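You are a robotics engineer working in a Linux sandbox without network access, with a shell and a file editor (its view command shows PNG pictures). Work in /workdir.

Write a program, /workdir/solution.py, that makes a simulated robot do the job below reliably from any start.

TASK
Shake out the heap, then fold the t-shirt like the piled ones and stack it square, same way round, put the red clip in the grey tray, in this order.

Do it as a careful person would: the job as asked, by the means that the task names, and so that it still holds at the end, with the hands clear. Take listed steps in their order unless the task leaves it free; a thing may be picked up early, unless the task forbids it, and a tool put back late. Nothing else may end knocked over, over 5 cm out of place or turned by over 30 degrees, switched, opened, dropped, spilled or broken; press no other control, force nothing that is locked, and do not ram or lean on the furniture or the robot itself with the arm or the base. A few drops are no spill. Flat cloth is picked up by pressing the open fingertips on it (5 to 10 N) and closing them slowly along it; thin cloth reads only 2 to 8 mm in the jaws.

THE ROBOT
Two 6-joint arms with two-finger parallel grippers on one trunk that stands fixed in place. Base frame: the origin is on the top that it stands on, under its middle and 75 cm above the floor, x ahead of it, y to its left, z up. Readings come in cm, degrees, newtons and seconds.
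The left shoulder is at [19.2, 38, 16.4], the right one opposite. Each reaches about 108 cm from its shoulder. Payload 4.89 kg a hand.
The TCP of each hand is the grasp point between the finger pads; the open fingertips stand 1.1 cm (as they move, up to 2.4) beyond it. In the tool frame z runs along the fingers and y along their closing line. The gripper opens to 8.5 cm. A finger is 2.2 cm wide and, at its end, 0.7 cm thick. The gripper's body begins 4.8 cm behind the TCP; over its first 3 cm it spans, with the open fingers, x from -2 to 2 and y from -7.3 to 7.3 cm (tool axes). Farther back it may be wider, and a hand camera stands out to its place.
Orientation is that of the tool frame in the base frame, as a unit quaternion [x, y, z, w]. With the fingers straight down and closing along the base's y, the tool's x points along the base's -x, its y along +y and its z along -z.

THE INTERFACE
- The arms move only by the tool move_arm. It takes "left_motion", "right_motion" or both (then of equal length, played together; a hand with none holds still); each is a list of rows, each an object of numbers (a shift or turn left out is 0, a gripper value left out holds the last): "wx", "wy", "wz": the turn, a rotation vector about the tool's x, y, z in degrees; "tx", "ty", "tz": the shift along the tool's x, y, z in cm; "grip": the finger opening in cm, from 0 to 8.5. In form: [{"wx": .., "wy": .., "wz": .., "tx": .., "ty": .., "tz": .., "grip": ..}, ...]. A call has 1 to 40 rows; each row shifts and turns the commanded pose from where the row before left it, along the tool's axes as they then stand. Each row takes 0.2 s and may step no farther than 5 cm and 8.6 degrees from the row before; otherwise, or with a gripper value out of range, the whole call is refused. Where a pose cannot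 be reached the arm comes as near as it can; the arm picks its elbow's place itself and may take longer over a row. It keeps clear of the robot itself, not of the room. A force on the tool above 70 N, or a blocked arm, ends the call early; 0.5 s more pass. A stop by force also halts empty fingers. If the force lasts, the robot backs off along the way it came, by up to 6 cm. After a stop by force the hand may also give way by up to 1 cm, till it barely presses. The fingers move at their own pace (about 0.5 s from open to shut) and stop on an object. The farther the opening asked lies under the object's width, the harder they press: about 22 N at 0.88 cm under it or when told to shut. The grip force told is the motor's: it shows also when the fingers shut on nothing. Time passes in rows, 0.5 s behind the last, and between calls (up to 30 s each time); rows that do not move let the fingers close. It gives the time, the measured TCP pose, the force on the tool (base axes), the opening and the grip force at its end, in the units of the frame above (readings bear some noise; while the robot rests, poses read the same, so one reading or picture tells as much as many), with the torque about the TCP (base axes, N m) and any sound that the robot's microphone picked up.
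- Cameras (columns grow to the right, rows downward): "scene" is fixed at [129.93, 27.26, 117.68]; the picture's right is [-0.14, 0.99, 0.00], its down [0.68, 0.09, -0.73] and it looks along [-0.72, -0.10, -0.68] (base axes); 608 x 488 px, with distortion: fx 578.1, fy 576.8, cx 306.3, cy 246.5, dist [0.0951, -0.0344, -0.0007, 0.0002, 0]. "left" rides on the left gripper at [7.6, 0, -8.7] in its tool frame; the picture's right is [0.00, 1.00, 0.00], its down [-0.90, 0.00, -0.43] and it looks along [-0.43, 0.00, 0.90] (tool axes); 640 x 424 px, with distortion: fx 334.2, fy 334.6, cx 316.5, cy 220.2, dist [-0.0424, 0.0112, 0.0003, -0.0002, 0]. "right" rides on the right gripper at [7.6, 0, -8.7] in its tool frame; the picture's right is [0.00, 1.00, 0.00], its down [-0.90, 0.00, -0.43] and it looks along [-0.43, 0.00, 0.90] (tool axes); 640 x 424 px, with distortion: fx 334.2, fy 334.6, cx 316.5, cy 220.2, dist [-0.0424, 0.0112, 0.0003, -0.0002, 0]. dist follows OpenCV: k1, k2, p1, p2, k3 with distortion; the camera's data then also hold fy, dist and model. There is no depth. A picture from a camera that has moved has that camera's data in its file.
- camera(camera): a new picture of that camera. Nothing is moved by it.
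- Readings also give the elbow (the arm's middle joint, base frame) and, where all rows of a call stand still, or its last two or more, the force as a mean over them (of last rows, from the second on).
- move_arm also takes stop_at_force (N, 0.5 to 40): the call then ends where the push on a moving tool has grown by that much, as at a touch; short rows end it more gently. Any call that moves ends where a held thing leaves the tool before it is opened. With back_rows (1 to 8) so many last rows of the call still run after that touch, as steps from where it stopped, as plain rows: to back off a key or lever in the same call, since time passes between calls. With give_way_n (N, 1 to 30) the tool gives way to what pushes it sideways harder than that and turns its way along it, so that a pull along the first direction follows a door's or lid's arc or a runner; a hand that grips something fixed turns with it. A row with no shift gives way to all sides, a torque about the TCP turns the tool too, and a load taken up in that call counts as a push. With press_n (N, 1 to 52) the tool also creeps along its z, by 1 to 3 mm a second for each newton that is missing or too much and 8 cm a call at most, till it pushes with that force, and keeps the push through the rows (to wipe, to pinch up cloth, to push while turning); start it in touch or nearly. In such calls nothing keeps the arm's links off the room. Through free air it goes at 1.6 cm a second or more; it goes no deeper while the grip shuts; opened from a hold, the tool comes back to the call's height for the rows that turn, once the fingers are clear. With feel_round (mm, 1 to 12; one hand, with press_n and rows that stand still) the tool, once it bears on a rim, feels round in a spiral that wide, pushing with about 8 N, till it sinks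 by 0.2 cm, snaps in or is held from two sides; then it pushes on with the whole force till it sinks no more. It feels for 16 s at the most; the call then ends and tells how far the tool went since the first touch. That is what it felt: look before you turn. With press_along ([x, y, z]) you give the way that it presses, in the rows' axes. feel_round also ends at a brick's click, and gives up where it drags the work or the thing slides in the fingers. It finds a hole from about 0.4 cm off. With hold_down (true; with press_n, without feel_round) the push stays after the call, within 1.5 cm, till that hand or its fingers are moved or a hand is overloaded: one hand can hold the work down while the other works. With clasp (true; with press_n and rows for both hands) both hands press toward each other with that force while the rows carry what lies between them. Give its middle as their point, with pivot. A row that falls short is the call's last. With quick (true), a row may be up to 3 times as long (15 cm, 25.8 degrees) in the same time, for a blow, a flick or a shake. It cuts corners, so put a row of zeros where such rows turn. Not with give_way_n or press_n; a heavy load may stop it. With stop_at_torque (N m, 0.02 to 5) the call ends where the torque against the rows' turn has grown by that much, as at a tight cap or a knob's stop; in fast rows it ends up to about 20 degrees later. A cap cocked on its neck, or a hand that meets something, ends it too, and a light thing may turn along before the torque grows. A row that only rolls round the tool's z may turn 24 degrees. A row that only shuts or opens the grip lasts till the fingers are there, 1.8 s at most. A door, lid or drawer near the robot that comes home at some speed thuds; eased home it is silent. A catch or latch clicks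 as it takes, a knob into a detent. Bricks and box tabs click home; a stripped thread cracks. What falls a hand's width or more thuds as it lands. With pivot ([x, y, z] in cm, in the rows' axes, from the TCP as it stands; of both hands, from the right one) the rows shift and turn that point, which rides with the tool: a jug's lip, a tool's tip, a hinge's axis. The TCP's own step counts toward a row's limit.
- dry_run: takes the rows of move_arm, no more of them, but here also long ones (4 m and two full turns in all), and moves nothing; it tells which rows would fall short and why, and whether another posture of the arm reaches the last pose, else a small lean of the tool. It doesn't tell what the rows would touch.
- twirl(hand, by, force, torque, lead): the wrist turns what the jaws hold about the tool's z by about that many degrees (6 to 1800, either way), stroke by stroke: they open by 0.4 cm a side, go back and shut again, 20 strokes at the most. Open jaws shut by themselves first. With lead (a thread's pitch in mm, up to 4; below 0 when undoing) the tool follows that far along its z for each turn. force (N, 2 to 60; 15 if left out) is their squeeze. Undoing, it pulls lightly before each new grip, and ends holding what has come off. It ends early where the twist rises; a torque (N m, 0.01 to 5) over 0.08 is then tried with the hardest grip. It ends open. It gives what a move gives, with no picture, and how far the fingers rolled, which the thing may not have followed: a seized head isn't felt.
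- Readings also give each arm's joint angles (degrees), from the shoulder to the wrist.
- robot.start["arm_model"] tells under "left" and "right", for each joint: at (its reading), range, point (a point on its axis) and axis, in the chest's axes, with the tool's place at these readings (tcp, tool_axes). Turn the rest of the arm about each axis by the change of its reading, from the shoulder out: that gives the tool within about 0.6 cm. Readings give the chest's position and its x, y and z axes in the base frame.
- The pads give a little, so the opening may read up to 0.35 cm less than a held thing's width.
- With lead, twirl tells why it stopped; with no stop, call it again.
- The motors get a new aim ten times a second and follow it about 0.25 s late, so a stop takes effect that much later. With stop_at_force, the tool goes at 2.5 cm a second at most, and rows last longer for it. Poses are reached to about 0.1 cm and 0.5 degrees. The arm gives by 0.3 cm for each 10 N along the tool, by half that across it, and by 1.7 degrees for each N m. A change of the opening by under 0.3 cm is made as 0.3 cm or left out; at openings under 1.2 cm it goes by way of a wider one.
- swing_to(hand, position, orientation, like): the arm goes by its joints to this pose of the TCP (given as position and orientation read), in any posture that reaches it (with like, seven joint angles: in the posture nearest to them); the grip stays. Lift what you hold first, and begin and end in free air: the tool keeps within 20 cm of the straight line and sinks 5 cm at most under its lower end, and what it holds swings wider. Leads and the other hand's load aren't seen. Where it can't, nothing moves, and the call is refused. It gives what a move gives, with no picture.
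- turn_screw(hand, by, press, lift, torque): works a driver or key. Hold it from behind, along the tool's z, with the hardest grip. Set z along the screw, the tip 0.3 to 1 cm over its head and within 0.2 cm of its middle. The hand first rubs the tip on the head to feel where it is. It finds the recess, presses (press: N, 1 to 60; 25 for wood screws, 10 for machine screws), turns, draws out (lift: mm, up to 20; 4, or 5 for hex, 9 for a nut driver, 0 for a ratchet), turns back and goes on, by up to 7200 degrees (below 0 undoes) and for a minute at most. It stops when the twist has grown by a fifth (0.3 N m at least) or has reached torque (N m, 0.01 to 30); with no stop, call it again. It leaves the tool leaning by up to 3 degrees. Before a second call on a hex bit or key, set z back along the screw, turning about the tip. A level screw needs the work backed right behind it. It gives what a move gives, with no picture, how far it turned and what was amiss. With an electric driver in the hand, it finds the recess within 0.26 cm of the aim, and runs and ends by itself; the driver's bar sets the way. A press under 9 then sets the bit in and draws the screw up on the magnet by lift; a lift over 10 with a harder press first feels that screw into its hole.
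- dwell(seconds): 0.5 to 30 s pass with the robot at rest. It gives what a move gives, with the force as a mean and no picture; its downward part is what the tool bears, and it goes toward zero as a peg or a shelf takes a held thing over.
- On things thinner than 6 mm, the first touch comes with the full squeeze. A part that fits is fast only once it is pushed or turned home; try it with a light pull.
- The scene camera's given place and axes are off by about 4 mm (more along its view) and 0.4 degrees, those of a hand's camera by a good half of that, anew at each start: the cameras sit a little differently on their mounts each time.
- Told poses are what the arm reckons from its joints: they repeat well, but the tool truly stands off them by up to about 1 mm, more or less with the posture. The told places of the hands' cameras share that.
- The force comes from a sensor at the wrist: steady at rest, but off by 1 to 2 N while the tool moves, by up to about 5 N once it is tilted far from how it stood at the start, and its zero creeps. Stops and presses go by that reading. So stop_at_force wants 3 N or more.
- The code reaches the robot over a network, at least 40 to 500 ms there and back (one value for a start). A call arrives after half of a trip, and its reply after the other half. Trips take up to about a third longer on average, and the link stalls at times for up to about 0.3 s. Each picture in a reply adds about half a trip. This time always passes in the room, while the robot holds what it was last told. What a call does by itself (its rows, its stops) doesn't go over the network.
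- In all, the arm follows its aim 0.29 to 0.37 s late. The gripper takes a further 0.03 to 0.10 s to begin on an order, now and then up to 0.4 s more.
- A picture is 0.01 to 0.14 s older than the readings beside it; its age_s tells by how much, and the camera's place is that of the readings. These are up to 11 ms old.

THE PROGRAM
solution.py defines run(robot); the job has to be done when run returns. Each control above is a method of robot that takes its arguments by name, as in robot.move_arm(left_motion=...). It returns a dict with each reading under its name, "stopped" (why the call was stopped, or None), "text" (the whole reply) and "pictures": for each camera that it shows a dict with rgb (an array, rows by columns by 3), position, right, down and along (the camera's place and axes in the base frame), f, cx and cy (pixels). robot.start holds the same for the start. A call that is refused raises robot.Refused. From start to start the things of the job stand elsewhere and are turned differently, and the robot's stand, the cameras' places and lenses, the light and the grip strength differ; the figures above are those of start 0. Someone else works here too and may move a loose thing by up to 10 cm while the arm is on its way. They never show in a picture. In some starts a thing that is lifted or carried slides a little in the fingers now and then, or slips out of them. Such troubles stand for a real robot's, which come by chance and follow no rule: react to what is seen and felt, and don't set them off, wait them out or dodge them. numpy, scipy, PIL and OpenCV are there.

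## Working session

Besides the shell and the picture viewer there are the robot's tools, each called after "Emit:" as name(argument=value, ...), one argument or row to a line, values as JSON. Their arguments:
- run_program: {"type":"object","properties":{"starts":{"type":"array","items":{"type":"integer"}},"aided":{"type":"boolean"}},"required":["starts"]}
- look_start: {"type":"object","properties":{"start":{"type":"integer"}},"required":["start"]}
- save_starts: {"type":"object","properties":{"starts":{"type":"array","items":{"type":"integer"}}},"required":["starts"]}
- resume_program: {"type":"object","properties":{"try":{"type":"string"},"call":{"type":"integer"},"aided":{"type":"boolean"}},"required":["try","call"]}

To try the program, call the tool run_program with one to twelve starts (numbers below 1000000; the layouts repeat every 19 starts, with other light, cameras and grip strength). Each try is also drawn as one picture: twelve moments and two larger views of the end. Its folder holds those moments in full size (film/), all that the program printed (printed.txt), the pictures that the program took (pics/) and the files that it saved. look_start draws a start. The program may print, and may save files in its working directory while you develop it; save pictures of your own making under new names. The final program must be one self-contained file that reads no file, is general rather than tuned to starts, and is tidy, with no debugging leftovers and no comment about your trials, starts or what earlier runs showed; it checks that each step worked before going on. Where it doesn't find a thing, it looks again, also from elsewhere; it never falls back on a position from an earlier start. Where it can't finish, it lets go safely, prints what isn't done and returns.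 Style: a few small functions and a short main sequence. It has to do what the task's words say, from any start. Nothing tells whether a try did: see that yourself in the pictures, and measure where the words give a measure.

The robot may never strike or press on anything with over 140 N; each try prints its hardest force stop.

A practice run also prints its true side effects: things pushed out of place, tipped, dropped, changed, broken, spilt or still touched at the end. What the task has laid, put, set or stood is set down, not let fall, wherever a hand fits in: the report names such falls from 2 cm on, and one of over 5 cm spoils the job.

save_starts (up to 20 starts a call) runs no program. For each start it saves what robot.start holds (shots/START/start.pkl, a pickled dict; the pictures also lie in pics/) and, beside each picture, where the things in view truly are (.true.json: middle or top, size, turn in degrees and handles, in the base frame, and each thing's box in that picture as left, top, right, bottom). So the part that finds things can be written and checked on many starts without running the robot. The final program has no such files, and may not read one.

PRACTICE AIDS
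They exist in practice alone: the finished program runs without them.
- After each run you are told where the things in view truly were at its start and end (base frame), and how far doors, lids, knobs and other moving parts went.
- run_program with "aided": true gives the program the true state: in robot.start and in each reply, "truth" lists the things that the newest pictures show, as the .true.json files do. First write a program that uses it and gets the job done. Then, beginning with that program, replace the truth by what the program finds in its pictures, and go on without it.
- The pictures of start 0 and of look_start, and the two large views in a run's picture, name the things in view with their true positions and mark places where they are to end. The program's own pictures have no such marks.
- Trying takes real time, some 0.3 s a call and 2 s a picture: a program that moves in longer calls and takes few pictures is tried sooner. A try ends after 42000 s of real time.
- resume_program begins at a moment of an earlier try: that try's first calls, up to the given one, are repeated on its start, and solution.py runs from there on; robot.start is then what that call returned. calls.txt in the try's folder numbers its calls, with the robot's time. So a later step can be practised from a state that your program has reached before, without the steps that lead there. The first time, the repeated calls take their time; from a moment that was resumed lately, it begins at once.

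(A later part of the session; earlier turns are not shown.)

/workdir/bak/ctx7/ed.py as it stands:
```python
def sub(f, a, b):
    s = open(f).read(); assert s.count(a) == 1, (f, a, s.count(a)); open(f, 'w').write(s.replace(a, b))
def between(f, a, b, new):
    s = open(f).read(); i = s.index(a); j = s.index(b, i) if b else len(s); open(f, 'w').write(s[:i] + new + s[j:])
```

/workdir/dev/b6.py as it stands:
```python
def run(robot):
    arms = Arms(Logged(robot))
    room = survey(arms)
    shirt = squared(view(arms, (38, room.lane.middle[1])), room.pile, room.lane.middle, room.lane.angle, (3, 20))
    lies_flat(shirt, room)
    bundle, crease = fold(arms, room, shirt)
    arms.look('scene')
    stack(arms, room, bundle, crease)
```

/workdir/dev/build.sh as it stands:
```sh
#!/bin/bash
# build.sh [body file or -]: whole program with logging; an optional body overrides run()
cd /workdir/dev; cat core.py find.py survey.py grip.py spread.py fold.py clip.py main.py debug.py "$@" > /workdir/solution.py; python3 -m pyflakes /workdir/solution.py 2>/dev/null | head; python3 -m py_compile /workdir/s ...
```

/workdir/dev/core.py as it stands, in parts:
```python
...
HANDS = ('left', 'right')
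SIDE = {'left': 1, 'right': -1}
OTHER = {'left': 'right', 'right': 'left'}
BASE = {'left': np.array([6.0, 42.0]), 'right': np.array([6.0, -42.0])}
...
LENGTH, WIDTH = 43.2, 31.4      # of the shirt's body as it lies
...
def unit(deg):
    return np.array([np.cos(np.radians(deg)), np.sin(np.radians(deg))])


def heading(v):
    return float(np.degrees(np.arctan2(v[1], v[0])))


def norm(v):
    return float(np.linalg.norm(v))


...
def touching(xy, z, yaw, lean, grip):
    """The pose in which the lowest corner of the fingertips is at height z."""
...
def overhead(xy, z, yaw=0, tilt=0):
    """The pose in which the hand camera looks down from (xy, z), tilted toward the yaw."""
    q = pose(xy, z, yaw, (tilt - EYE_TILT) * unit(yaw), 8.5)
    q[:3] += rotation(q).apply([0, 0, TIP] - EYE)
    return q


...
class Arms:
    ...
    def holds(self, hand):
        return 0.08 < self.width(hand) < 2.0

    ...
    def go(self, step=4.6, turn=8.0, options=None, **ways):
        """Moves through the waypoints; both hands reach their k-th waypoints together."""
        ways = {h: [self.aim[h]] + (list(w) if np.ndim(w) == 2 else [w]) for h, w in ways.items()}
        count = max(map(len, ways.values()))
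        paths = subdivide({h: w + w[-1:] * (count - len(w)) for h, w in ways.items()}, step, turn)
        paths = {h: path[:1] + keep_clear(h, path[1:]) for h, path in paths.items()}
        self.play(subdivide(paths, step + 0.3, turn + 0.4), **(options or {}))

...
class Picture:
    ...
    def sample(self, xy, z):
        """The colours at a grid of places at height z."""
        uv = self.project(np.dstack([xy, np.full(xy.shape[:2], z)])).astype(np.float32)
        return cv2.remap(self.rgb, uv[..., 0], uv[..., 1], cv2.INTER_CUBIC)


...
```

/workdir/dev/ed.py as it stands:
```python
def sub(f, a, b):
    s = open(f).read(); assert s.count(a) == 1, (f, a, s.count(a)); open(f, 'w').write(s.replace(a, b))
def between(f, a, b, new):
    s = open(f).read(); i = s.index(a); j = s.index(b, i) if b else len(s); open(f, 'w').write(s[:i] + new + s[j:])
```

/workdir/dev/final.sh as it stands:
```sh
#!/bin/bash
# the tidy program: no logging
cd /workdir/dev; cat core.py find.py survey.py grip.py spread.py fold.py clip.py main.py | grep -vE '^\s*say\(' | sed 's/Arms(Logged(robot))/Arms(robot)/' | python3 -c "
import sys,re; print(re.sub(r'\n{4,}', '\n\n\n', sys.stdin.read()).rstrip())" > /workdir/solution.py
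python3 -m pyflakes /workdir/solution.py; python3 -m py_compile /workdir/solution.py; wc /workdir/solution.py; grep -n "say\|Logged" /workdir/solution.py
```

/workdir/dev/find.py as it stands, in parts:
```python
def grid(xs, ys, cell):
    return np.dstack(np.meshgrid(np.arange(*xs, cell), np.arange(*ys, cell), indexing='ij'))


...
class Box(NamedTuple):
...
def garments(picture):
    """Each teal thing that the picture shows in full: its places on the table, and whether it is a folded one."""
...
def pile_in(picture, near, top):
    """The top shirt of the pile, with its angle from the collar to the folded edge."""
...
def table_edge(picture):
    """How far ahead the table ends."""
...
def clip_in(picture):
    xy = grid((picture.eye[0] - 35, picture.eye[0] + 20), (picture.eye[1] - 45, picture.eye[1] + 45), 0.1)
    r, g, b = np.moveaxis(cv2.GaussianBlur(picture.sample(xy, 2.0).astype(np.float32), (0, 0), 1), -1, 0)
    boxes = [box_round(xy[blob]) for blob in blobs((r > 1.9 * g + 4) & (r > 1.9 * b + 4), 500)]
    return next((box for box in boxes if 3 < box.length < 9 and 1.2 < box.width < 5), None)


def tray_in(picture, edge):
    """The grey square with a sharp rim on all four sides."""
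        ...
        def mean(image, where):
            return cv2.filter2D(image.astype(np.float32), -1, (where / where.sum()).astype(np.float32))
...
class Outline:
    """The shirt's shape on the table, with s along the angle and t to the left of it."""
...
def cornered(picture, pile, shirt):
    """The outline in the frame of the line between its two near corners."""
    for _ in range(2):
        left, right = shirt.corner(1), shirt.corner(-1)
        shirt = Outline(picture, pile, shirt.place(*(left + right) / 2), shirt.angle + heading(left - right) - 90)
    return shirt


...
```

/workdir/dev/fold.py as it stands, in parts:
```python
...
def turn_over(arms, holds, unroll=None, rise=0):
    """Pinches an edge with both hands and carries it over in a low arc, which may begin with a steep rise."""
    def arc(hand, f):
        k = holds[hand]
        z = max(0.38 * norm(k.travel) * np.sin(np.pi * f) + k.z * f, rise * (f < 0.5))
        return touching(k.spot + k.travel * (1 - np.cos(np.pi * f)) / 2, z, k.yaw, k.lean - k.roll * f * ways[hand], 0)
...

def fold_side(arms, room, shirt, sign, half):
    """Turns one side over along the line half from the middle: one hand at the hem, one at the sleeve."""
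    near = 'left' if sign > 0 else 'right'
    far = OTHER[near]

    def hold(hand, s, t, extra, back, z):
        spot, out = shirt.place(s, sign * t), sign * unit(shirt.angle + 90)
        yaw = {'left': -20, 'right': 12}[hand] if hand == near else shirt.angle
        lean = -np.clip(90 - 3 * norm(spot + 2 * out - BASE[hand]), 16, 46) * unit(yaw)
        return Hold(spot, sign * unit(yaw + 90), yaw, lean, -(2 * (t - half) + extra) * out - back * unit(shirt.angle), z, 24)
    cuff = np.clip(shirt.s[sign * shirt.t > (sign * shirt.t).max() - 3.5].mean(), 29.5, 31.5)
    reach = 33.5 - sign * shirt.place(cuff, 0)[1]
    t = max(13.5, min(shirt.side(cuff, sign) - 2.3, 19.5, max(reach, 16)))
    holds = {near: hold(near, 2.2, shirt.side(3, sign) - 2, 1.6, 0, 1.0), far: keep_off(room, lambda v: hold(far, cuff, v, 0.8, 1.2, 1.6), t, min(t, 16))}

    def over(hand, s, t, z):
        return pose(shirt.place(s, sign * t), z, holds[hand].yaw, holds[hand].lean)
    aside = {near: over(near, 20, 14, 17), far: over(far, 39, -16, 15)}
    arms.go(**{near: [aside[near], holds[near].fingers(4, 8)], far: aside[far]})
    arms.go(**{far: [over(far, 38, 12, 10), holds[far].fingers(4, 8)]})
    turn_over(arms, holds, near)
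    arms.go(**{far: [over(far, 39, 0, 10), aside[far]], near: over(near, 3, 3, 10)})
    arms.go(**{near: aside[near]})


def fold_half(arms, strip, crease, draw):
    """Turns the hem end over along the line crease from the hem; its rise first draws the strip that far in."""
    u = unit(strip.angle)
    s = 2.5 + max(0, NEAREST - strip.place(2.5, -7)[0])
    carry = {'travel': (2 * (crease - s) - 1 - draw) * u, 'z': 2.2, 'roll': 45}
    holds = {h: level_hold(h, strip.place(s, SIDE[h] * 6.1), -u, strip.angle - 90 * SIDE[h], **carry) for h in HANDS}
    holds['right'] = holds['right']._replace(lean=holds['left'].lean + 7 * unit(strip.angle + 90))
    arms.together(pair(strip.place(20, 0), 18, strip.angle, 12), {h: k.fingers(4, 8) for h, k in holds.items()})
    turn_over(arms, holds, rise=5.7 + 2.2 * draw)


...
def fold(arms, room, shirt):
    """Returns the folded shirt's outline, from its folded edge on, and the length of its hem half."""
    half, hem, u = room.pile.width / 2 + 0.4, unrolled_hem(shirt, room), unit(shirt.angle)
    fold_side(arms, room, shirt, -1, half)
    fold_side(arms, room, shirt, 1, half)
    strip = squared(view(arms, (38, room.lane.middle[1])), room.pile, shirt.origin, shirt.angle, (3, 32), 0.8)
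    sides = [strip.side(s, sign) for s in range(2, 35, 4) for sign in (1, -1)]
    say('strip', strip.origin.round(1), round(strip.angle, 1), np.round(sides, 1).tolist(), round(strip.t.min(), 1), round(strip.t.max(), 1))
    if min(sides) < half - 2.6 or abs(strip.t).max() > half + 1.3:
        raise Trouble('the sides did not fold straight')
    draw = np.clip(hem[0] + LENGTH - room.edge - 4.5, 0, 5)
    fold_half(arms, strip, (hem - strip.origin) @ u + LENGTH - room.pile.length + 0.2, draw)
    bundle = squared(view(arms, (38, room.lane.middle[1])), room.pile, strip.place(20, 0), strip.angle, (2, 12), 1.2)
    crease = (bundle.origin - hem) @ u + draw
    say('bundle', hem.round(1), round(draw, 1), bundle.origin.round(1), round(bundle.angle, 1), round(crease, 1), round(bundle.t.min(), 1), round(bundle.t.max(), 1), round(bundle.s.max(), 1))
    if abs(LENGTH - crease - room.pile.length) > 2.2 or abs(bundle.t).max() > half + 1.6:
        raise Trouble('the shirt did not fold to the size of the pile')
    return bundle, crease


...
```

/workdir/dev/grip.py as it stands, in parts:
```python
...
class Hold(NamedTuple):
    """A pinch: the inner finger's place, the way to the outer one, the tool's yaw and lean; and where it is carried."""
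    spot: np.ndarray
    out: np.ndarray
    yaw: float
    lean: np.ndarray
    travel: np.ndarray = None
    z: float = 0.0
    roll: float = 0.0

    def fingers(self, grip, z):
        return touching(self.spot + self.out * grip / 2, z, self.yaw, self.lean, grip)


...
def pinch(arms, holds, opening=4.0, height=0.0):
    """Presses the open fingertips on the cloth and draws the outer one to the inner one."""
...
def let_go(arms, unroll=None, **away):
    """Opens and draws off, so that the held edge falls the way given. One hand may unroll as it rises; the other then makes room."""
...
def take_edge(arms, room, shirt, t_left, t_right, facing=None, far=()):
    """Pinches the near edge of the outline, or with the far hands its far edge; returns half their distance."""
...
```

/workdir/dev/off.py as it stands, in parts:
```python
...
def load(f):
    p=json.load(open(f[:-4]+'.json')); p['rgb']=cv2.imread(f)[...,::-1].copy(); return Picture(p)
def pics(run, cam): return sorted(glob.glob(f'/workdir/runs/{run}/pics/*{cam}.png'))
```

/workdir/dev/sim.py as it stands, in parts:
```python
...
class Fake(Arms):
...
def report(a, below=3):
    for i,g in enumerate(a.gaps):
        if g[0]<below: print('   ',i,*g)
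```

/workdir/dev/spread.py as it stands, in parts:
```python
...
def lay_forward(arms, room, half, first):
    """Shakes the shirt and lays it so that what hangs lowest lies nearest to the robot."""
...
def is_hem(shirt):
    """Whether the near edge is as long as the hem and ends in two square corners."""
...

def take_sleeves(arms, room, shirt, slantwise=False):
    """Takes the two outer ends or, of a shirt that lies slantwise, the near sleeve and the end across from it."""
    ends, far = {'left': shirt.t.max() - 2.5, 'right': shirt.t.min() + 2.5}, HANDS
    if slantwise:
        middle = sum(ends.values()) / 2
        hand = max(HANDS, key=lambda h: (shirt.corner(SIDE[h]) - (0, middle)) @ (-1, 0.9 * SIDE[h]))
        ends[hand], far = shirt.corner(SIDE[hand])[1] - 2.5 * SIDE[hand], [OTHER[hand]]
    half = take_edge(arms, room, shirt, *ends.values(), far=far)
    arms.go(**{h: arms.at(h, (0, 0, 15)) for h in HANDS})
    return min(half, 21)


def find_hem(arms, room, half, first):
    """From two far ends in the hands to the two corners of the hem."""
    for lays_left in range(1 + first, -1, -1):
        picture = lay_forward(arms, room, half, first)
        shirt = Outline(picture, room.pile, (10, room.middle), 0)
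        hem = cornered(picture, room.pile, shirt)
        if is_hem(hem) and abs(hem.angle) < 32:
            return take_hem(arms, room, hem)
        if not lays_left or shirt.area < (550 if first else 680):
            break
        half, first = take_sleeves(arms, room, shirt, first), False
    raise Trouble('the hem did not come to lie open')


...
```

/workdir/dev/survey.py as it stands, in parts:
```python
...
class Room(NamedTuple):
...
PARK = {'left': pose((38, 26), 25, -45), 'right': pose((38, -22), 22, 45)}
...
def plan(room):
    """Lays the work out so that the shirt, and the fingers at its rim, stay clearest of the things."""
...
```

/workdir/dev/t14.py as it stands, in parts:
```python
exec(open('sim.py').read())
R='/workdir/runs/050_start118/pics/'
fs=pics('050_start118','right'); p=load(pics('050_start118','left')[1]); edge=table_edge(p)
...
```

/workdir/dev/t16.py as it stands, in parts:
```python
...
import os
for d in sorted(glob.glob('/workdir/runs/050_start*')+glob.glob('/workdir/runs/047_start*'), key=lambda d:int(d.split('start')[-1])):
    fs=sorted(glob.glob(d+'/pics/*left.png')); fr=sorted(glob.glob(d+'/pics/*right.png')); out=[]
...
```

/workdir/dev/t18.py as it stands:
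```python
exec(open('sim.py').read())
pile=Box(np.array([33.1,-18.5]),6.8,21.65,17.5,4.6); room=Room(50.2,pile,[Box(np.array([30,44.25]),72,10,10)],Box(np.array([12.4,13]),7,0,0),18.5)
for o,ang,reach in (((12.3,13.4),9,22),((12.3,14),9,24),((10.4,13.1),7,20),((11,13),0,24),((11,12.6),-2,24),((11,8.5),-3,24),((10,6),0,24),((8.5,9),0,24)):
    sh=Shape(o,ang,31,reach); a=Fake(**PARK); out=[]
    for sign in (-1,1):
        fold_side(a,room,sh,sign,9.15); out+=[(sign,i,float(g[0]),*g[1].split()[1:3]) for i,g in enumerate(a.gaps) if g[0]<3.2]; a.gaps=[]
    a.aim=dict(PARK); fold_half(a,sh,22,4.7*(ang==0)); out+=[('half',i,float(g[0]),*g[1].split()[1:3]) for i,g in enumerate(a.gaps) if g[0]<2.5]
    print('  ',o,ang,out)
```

View /workdir/view/a.png

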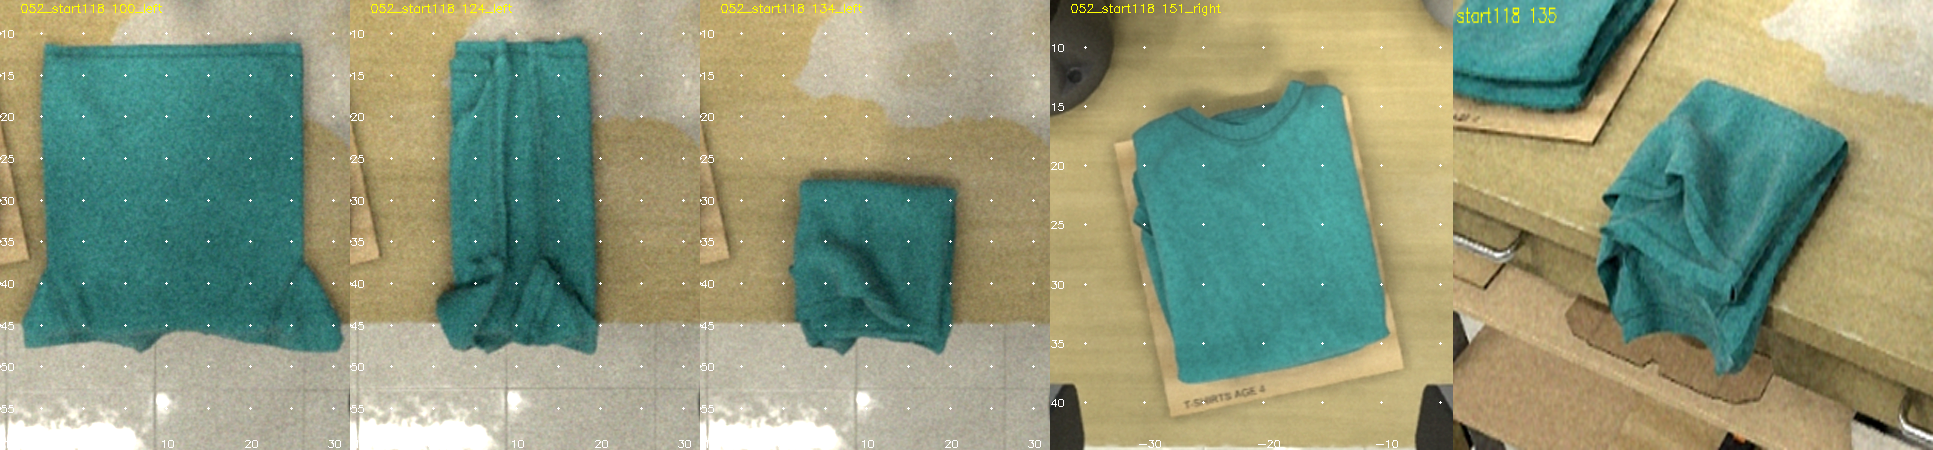

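```bash
cd /workdir/dev; python3 - <<'E'
from ed import *
sub('grip.py','    roll: float = 0.0\n','    tilt: np.ndarray = None\n')
sub('grip.py','''and where it is carried."""''','''how far, how high and how tilted it is carried."""''')
between('fold.py','    def arc(hand, f):','def fold_side','''    def arc(k, f):
        z = max(0.38 * norm(k.travel) * np.sin(np.pi * f) + k.z * f, rise * (f < 0.5))
        return touching(k.spot + k.travel * (1 - np.cos(np.pi * f)) / 2, z, k.yaw, k.lean + f * k.tilt, 0)
    pinch(arms, holds)
    arms.go(**{h: [arc(k, f) for f in np.linspace(0, 1, 9)[1:]] for h, k in holds.items()})
    with suppress(Trouble):  # the arms may stop short of each other once the cloth is free
        let_go(arms, unroll, **{h: unit(heading(k.travel)) for h, k in holds.items()})


''')
between('fold.py','        lean = -np.clip(90','    cuff =','''        lean = np.clip(90 - 3 * norm(spot + 2 * out - BASE[hand]), 16, 46)
        travel = -(2 * (t - half) + extra) * out - back * unit(shirt.angle)
        return Hold(spot, sign * unit(yaw + 90), yaw, -lean * unit(yaw), travel, z, 24 * out + 0.55 * (lean - 16) * unit(yaw))
''')
sub('fold.py',"'roll': 45}","'tilt': -45 * u}")
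sub('fold.py','rise=5.7 + 2.2 * draw','rise=5.7 + 4.6 * draw')
sub('fold.py','draw = np.clip(hem[0] + LENGTH - room.edge - 4.5, 0, 5)','draw = np.clip((hem[0] + LENGTH - room.edge - 4.5) / 2, 0, 2.4)')
E
grep -n "roll" *.py | grep -E "^(core|find|survey|grip|spread|fold|clip|main)"; sed -i 's/4.7\*(ang==0)/2.4*(ang==0)/; s/g\[0\]<3.2/g[0]<4.5/; s/g\[0\]<2.5/g[0]<1.5/' t18.py; python3 t18.py; ./build.sh b6.py 2>&1 | tail -3
```

```text
fold.py:5:def turn_over(arms, holds, unroll=None, rise=0):
fold.py:13:        let_go(arms, unroll, **{h: unit(heading(k.travel)) for h, k in holds.items()})
fold.py:53:def unrolled_hem(shirt, room):
fold.py:54:    """Where the hem ends once it is unrolled, going by the shoulders if they lie on the table."""
fold.py:62:    half, hem, u = room.pile.width / 2 + 0.4, unrolled_hem(shirt, room), unit(shirt.angle)
fold.py:104:    """Opens a little and draws the upper fingers over the held edge, which unrolls it."""
grip.py:55:def let_go(arms, unroll=None, **away):
grip.py:56:    """Opens and draws off, so that the held edge falls the way given. One hand may unroll as it rises; the other then makes room."""
grip.py:59:        if hand == unroll:
grip.py:61:        elif unroll:
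   (12.3, 13.4) 9 [(-1, 5, 3.9, '8/8', 'l.upper-r.w3'), (-1, 6, 2.8, '6/6', 'l.shoulder-r.bar'), (1, 1, 4.3, '10/10', 'l.w3-r.w2'), (1, 2, 4.3, '1/1', 'l.w3-r.w2'), (1, 3, 4.0, '1/3', 'l.cam-shoulder'), (1, 4, 4.1, '1/6', 'l.cam-shoulder')]
   (12.3, 14) 9 [(-1, 5, 3.5, '8/8', 'l.upper-r.w3'), (-1, 6, 2.2, '6/6', 'l.shoulder-r.bar'), (-1, 7, 4.4, '1/7', 'l.shoulder-r.bar'), (1, 1, -99.0, '7/10', 'right'), (1, 2, 4.1, '1/1', 'l.cam-shoulder'), (1, 3, 3.6, '1/3', 'l.cam-shoulder'), (1, 4, 3.7, '1/6', 'l.cam-shoulder')]
   (10.4, 13.1) 7 [(-1, 5, 3.6, '8/8', 'l.upper-r.w3'), (-1, 6, 2.6, '6/6', 'l.shoulder-r.bar'), (1, 0, 4.0, '13/13', 'l.fing-shoulder'), (1, 1, 4.0, '1/10', 'l.fing-shoulder'), (1, 2, 3.4, '1/1', 'l.cam-shoulder'), (1, 3, 2.9, '1/3', 'l.cam-shoulder'), (1, 4, 3.1, '1/6', 'l.cam-shoulder'), (1, 5, 4.3, '1/8', 'l.cam-shoulder')]
   (11, 13) 0 [(-1, 5, 4.4, '1/8', 'r.cam-pole'), (1, 1, 4.0, '10/10', 'l.w3-r.w2'), (1, 2, 4.0, '1/1', 'l.w3-r.w2'), (1, 3, 4.0, '1/3', 'l.w3-r.w2'), (1, 4, 4.0, '1/6', 'l.w3-r.w2')]
   (11, 12.6) -2 [(-1, 4, 4.2, '5/6', 'r.cam-pole'), (-1, 5, 4.0, '1/8', 'r.cam-pole'), (1, 1, 3.9, '10/10', 'l.w3-r.w2'), (1, 2, 3.9, '1/1', 'l.w3-r.w2'), (1, 3, 3.9, '1/3', 'l.w3-r.w2'), (1, 4, 3.9, '1/6', 'l.w3-r.w2')]
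   (11, 8.5) -3 [(-1, 5, 4.0, '3/8', 'r.cam-pole')]
   (10, 6) 0 [(-1, 5, 3.4, '4/8', 'r.cam-pole')]
   (8.5, 9) 0 [(-1, 4, 4.0, '5/6', 'r.cam-pole'), (-1, 5, 1.9, '3/8', 'r.cam-pole'), (-1, 7, 4.3, '3/7', 'r.cam-pole'), (1, 2, 4.1, '1/1', 'l.cam-shoulder'), (1, 3, 3.6, '1/3', 'l.cam-shoulder'), (1, 4, 3.7, '1/6', 'l.cam-shoulder')]
```

Emit:
resume_program(
  try="050_start108",
  call=66,
)

```text
start 108: the program ran to its end; ended at 251 s after 55 calls; force stops 0; side effects: none; picture: runs/053_start108/film.png
truly, at the start (base frame, cm): teal t-shirt middle [26.9, 20.1, 3.7], its own corners (two of the hem, then the upper outer ends) [[18.9, 20.1, 0.2], [26.3, 21.3, 0.1], [31.8, 10.7, 0.1], [21.5, 28.3, 0.1]], the middle of its top edge [35.2, 18.8, 0.5], 19% lying open; red clip middle [38.5, 54.8, 1.6], turned -153.0 degrees; grey tray top [30.2, 43.8, 0.9], turned 87.0 degrees; washcloth middle [17.0, 69.8, 2.2], its own corners [[18.1, 74.6, 0.3], [10.9, 65.8, 0.3], [20.4, 67.7, 3.9], [26.3, 76.8, 0.3]], 28% lying open; folded teal t-shirt middle [32.6, -18.6, 3.7], turned 96.0 degrees; folded teal t-shirt middle [32.4, -18.1, 1.6], turned 94.0 degrees; returns board middle [29.0, 51.8, 0.3], turned 100.0 degrees; stock board middle [33.3, -18.0, 0.3], turned 95.0 degrees; clip tray middle [30.2, 43.7, 1.8], turned 87.0 degrees
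truly, at the end (base frame, cm): teal t-shirt middle [33.9, -18.3, 6.2], its own corners (two of the hem, then the upper outer ends) [[25.1, -23.6, 5.3], [24.0, -16.0, 5.7], [29.5, -18.5, 6.2], [31.6, -17.3, 6.3]], the middle of its top edge [23.7, -20.3, 5.2], 25% lying open; red clip middle [38.5, 54.8, 1.6], turned -153.0 degrees; grey tray top [30.2, 43.8, 0.9], turned 87.0 degrees; clip tray middle [30.2, 43.7, 1.8], turned 87.0 degrees; folded teal t-shirt middle [32.6, -18.6, 3.7], turned 96.0 degrees; folded teal t-shirt middle [32.4, -18.1, 1.6], turned 94.0 degrees; stock board middle [33.3, -18.0, 0.3], turned 95.0 degrees; returns board middle [29.0, 51.8, 0.3], turned 100.0 degrees; right drawer of the table middle [30.2, 44.0, -9.5], slid to 0.0 (shut 0.0, open 31.0)
truly, parts that move: right drawer of the table slides from 0 (shut) to 310 (open) mm: 0 at the start, 0 to 0 on the way, 0 at the end
```

```bash
cd /workdir; d=$(ls -d runs/053*); grep -vE "^\[" $d/log.txt | cut -c1-220; grep -E "reach|short|block" $d/log.txt | cut -c1-250; f=($(ls $d/pics/*left.png | tail -3)); python3 dev/orth.py 3 6 60 -8 38 0.12 0.8 ${f[@]}; cp view/a.png /tmp/a1.png; python3 dev/orth.py 1 14 52 -36 -2 0.0845 5.8 $(ls $d/pics/*right.png | tail -1); python3 - <<'E'
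import cv2,numpy as np
ims=[cv2.imread(f) for f in ('/tmp/a1.png','view/a.png')]; h=400
cv2.imwrite('view/a.png',np.hstack([cv2.resize(i,(int(i.shape[1]*h/i.shape[0]),h)) for k,i in enumerate(ims)]))
E
```

```text
tray score 0.042
pile ends 0.059 0.019
room 50.2 [ 33.1 -18.5] [ 6.6 21.6 17.4  4.7] (array([12.4, 13. ]), 7) 18.5
flat [12.2 12.8] 7.0 -0.3 0.1 [ 0.6  0.2 -0.  -0.2  0.2] reach -21.4 19.6 42.4 1315
strip [11.8 11.4] 9.9 [8.4, 8.0, 8.2, 8.2, 8.2, 8.2, 8.2, 8.2, 8.0, 8.0, 8.0, 8.0, 7.8, 7.8, 7.6, 7.4, 7.6, 7.4] -8.2 8.4
bundle [12.2 12.8] 0.4 [33.6 15.3] 10.9 21.9 -8.4 8.2 21.0
pile ends 0.059 0.018
beyond [0.1 0.5 0.2 0.3]
seam 0.013
flat [12.2 12.8] 7.0 -0.3 0.1 [ 0.6  0.2 -0.  -0.2  0.2] reach -21.4 19.6 42.4 1315
```

View /workdir/view/a.png

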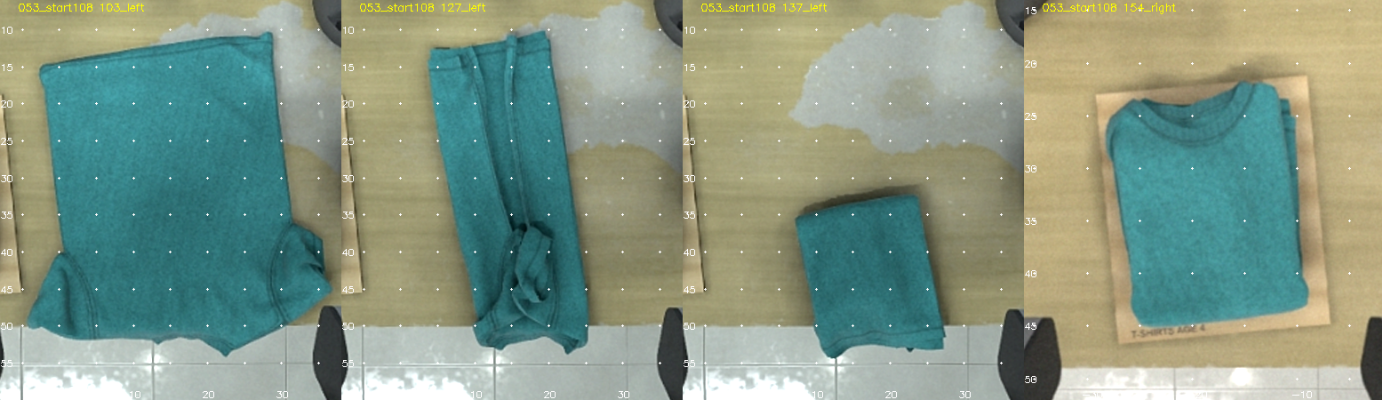

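```bash
cd /workdir/dev; python3 - <<'E'
from ed import *
sub('fold.py','room.pile.width / 2 + 0.4,','room.pile.width / 2 + 0.7,')
sub('fold.py','abs(strip.t).max() > half + 1.3','abs(strip.t).max() > half + 1.2')
sub('fold.py','abs(bundle.t).max() > half + 1.6','abs(bundle.t).max() > half + 1.4')
E
cat > t19.py <<'E'
exec(open('sim.py').read())
import os
ims=[]; n=[0,0]
for d in sorted(glob.glob('/workdir/runs/050_start*')+glob.glob('/workdir/runs/047_start*'), key=lambda d:int(d.split('start')[-1])):
    fs=sorted(glob.glob(d+'/pics/*left.png')); fr=sorted(glob.glob(d+'/pics/*right.png')); P=[load(f) for f in fs]
    near=next((xy.mean(0) for xy,fo in garments(load(fr[1])) if fo),None); pile=next(q for q in (pile_in(load(f),near,4.6) for f in fr[2:5]) if q)
    for i,(f,p) in enumerate(zip(fs,P)):
        if i<3 or p.eye[2]<60 or p.eye[1]>20 or P[i-1].along[2] if False else (i<3 or p.eye[2]<60 or p.eye[1]>20 or P[i-1].eye[2]>50): continue
        if P[i-1].eye[0]>60 and abs(P[i-1].eye[2]-25)<0.5 and P[i-2].eye[2]>60: continue
        try: o=Outline(p,pile,(10,p.eye[1]),0)
        except Exception: continue
        if np.ptp(o.t)<30: continue
        ok=False
        for q in P[i:i+3]:
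            if q.eye[2]<60 or q.eye[1]>20: break
            try: h=cornered(q,pile,Outline(q,pile,(10,q.eye[1]),0)); ok=ok or (is_hem(h) and abs(h.angle)<32)
            except Exception: pass
        n[bool(ok)]+=1
        if ok: continue
        im=p.sample(grid((16,54),(p.eye[1]-30,p.eye[1]+30),0.22),0.5)[...,::-1].astype(float); im=np.clip(im*190/np.percentile(im[...,1],90),0,255).astype(np.uint8).copy()
        mid=(o.t.max()+o.t.min())/2
        for w,c,r in ((0.9,(0,0,255),6),(0.5,(0,255,255),3)):
            k=(w*abs(o.t-mid)-o.s).argmax(); cv2.circle(im,(int((o.t[k]+30)/.22),int((o.s[k]-6)/.22)),r,c,-1)
        cv2.putText(im,d.split('start')[-1]+' '+os.path.basename(f)[:3]+' %d'%o.area,(3,12),0,0.42,(0,255,255),1); ims.append(im)
print(n)
while len(ims)%6: ims.append(ims[0]*0)
cv2.imwrite('/workdir/view/a.png',np.vstack([np.hstack(ims[i:i+6]) for i in range(0,len(ims),6)]))
E
python3 t19.py
```

```text
[20, 33]
```

View /workdir/view/a.png

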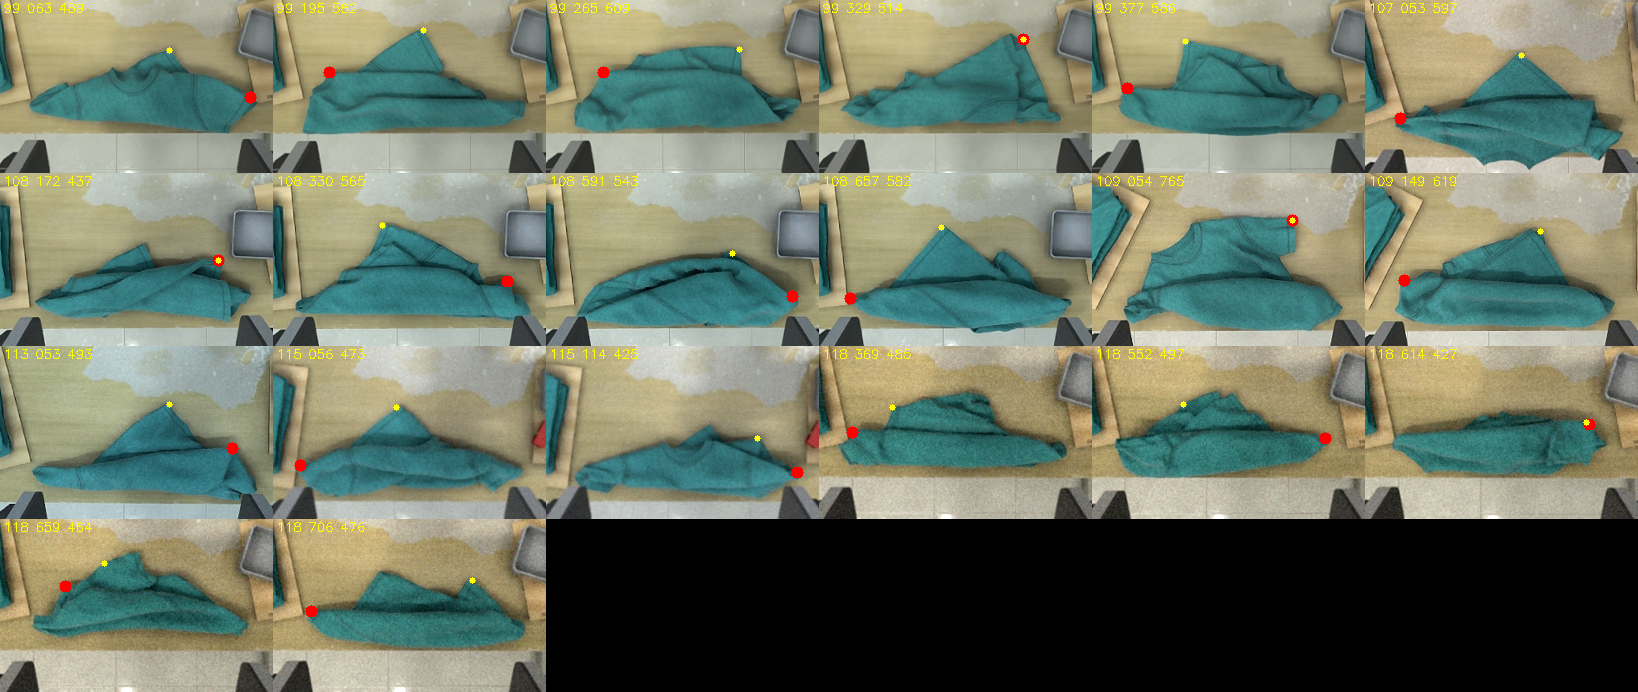

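```bash
cd /workdir/dev; sed -e 's/        if ok: continue/        mid=(o.t.max()+o.t.min())\/2; k1,k2=((w*abs(o.t-mid)-o.s).argmax() for w in (0.9,0.5))\n        if not ok or np.hypot(o.s[k1]-o.s[k2],o.t[k1]-o.t[k2])<1.5 or is_hem(cornered(p,pile,o)): continue/' t19.py > t20.py; python3 t20.py
```

```text
[20, 33]Traceback (most recent call last):
  File "/workdir/dev/t20.py", line 28, in <module>
    cv2.imwrite('/workdir/view/a.png',np.vstack([np.hstack(ims[i:i+6]) for i in range(0,len(ims),6)]))
                                      ~~~~~~~~~^^^^^^^^^^^^^^^^^^^^^^^^^^^^^^^^^^^^^^^^^^^^^^^^^^^^^^
    return _nx.concatenate(arrs, 0, dtype=dtype, casting=casting)
           ~~~~~~~~~~~~~~~^^^^^^^^^^^^^^^^^^^^^^^^^^^^^^^^^^^^^^^
ValueError: need at least one array to concatenate
```

View /workdir/view/a.png

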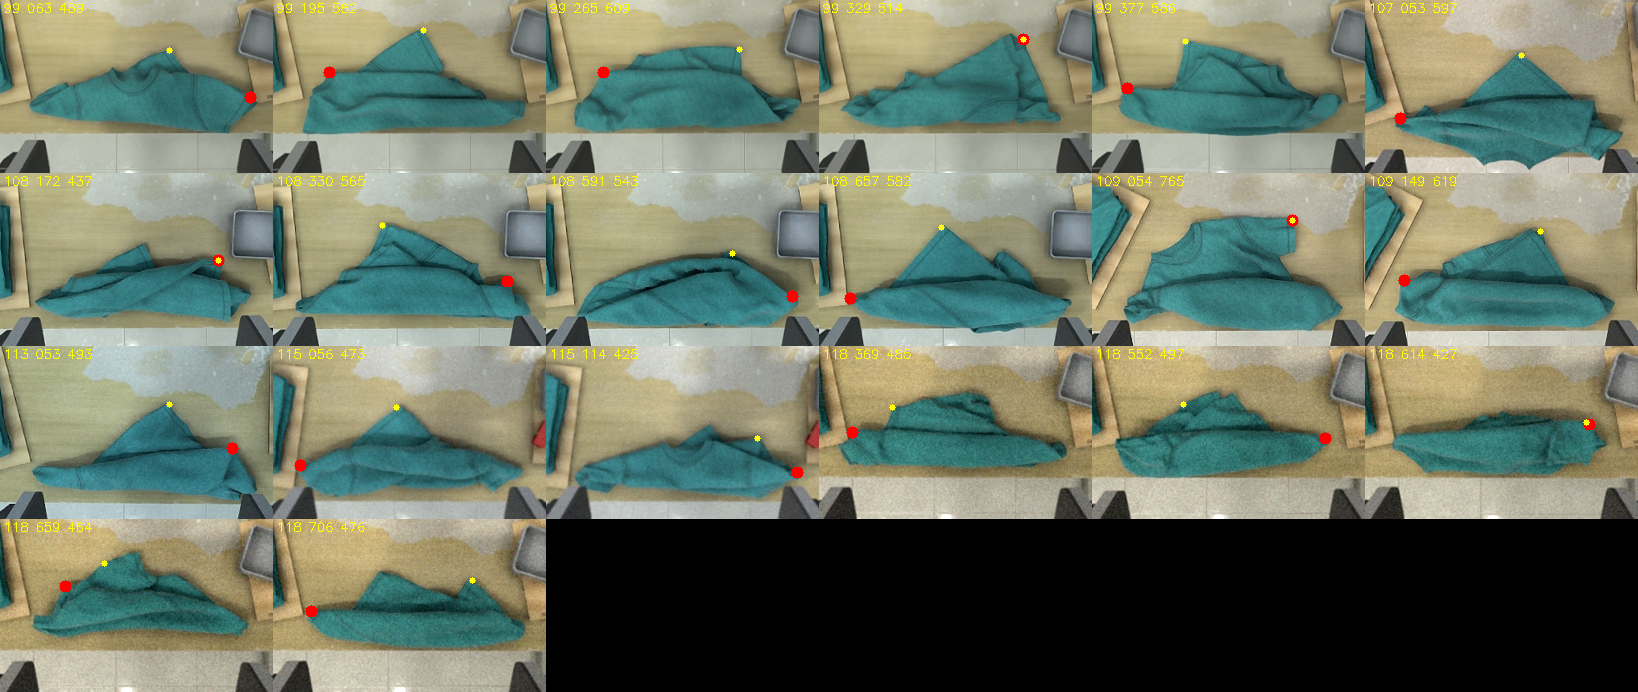

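```bash
cd /workdir/dev; python3 - <<'E'
from ed import *
between('spread.py','def take_sleeves','    half = take_edge(arms, room, shirt, *ends','''def take_sleeves(arms, room, shirt, slantwise=False):
    """Takes the two outer ends or, of a shirt that lies slantwise, the near tip and the end across from it."""
    ends, far = {'left': shirt.t.max() - 2.5, 'right': shirt.t.min() + 2.5}, HANDS
    if slantwise:
        middle = sum(ends.values()) / 2
        tip = shirt.t[(0.5 * abs(shirt.t - middle) - shirt.s).argmax()]
        hand = 'left' if tip > middle else 'right'
        ends[hand], far = tip - 2.5 * SIDE[hand], [OTHER[hand]]
''')
sub('spread.py','(550 if first else 680)','(460 if first else 680)')
E
cat > t21.py <<'E'
exec(open('sim.py').read())
for run,n in (('050_start107','053'),('050_start108','657'),('050_start108','330'),('050_start113','053'),('050_start115','056'),('050_start118','659'),('047_start99','195'),('047_start99','377'),('047_start99','063')):
    fs=pics(run,'left'); fr=pics(run,'right'); p=load(fs[1]); edge=table_edge(p)
    near=next((xy.mean(0) for xy,fo in garments(load(fr[1])) if fo),None); pile=next(q for q in (pile_in(load(f),near,4.6) for f in fr[2:5]) if q)
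    room=plan(Room(edge,pile,[tray_in(p,edge),clip_in(p)])); q=load(f'/workdir/runs/{run}/pics/{n}_left.png')
    a=Fake(left=overhead((38,room.middle),62),right=PARK['right']); a.look=lambda c:q
    try: h=take_sleeves(a,room,Outline(q,pile,(10,room.middle),0),True); print(run,n,round(h,1),a.aim['left'][:6].round(),a.aim['right'][:6].round()); lay_forward(a,room,h,False)
    except Trouble as e: print(run,n,e)
    report(a,2.5)
E
python3 t21.py; ./final.sh 2>/dev/null; python3 mock.py 038_start68; mkdir -p ../bak/ctx8b; cp {core,find,survey,grip,spread,fold,clip,main}.py ../bak/ctx8b/
```

```text
050_start107 053 12.3 [ 32.  11.  15. -90.   0.   0.] [ 44. -10.  15.  90.   0.   0.]
050_start108 657 13.5 [ 46.  41.  15. -90.   0.   0.] [31. 18. 15. 90.  0.  0.]
050_start108 330 15.6 [ 45.  42.  15. -90.   0.   0.] [30. 15. 15. 90.  0.  0.]
050_start113 053 14.0 [ 32.  14.  15. -90.   0.   0.] [ 45. -11.  15.  90.   0.   0.]
050_start115 056 12.4 [ 44.  31.  15. -90.   0.   0.] [33.  9. 15. 90.  0.  0.]
050_start118 659 14.5 [ 39.  39.  15. -90.   0.   0.] [27. 12. 15. 90.  0.  0.]
047_start99 195 13.4 [ 25.  18.  15. -90.  -4.   9.] [42. -3. 15. 90.  0.  0.]
047_start99 377 15.6 [ 40.  40.  15. -90.   0.   0.] [28. 11. 15. 90.  0.  0.]
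047_start99 063 13.4 [ 30.  22.  15. -90.  -3.   3.] [39. -3. 15. 90.  0.  0.]
 1118  7386 53557 /workdir/solution.py
This attempt at the clip failed: the clip was not gripped
```

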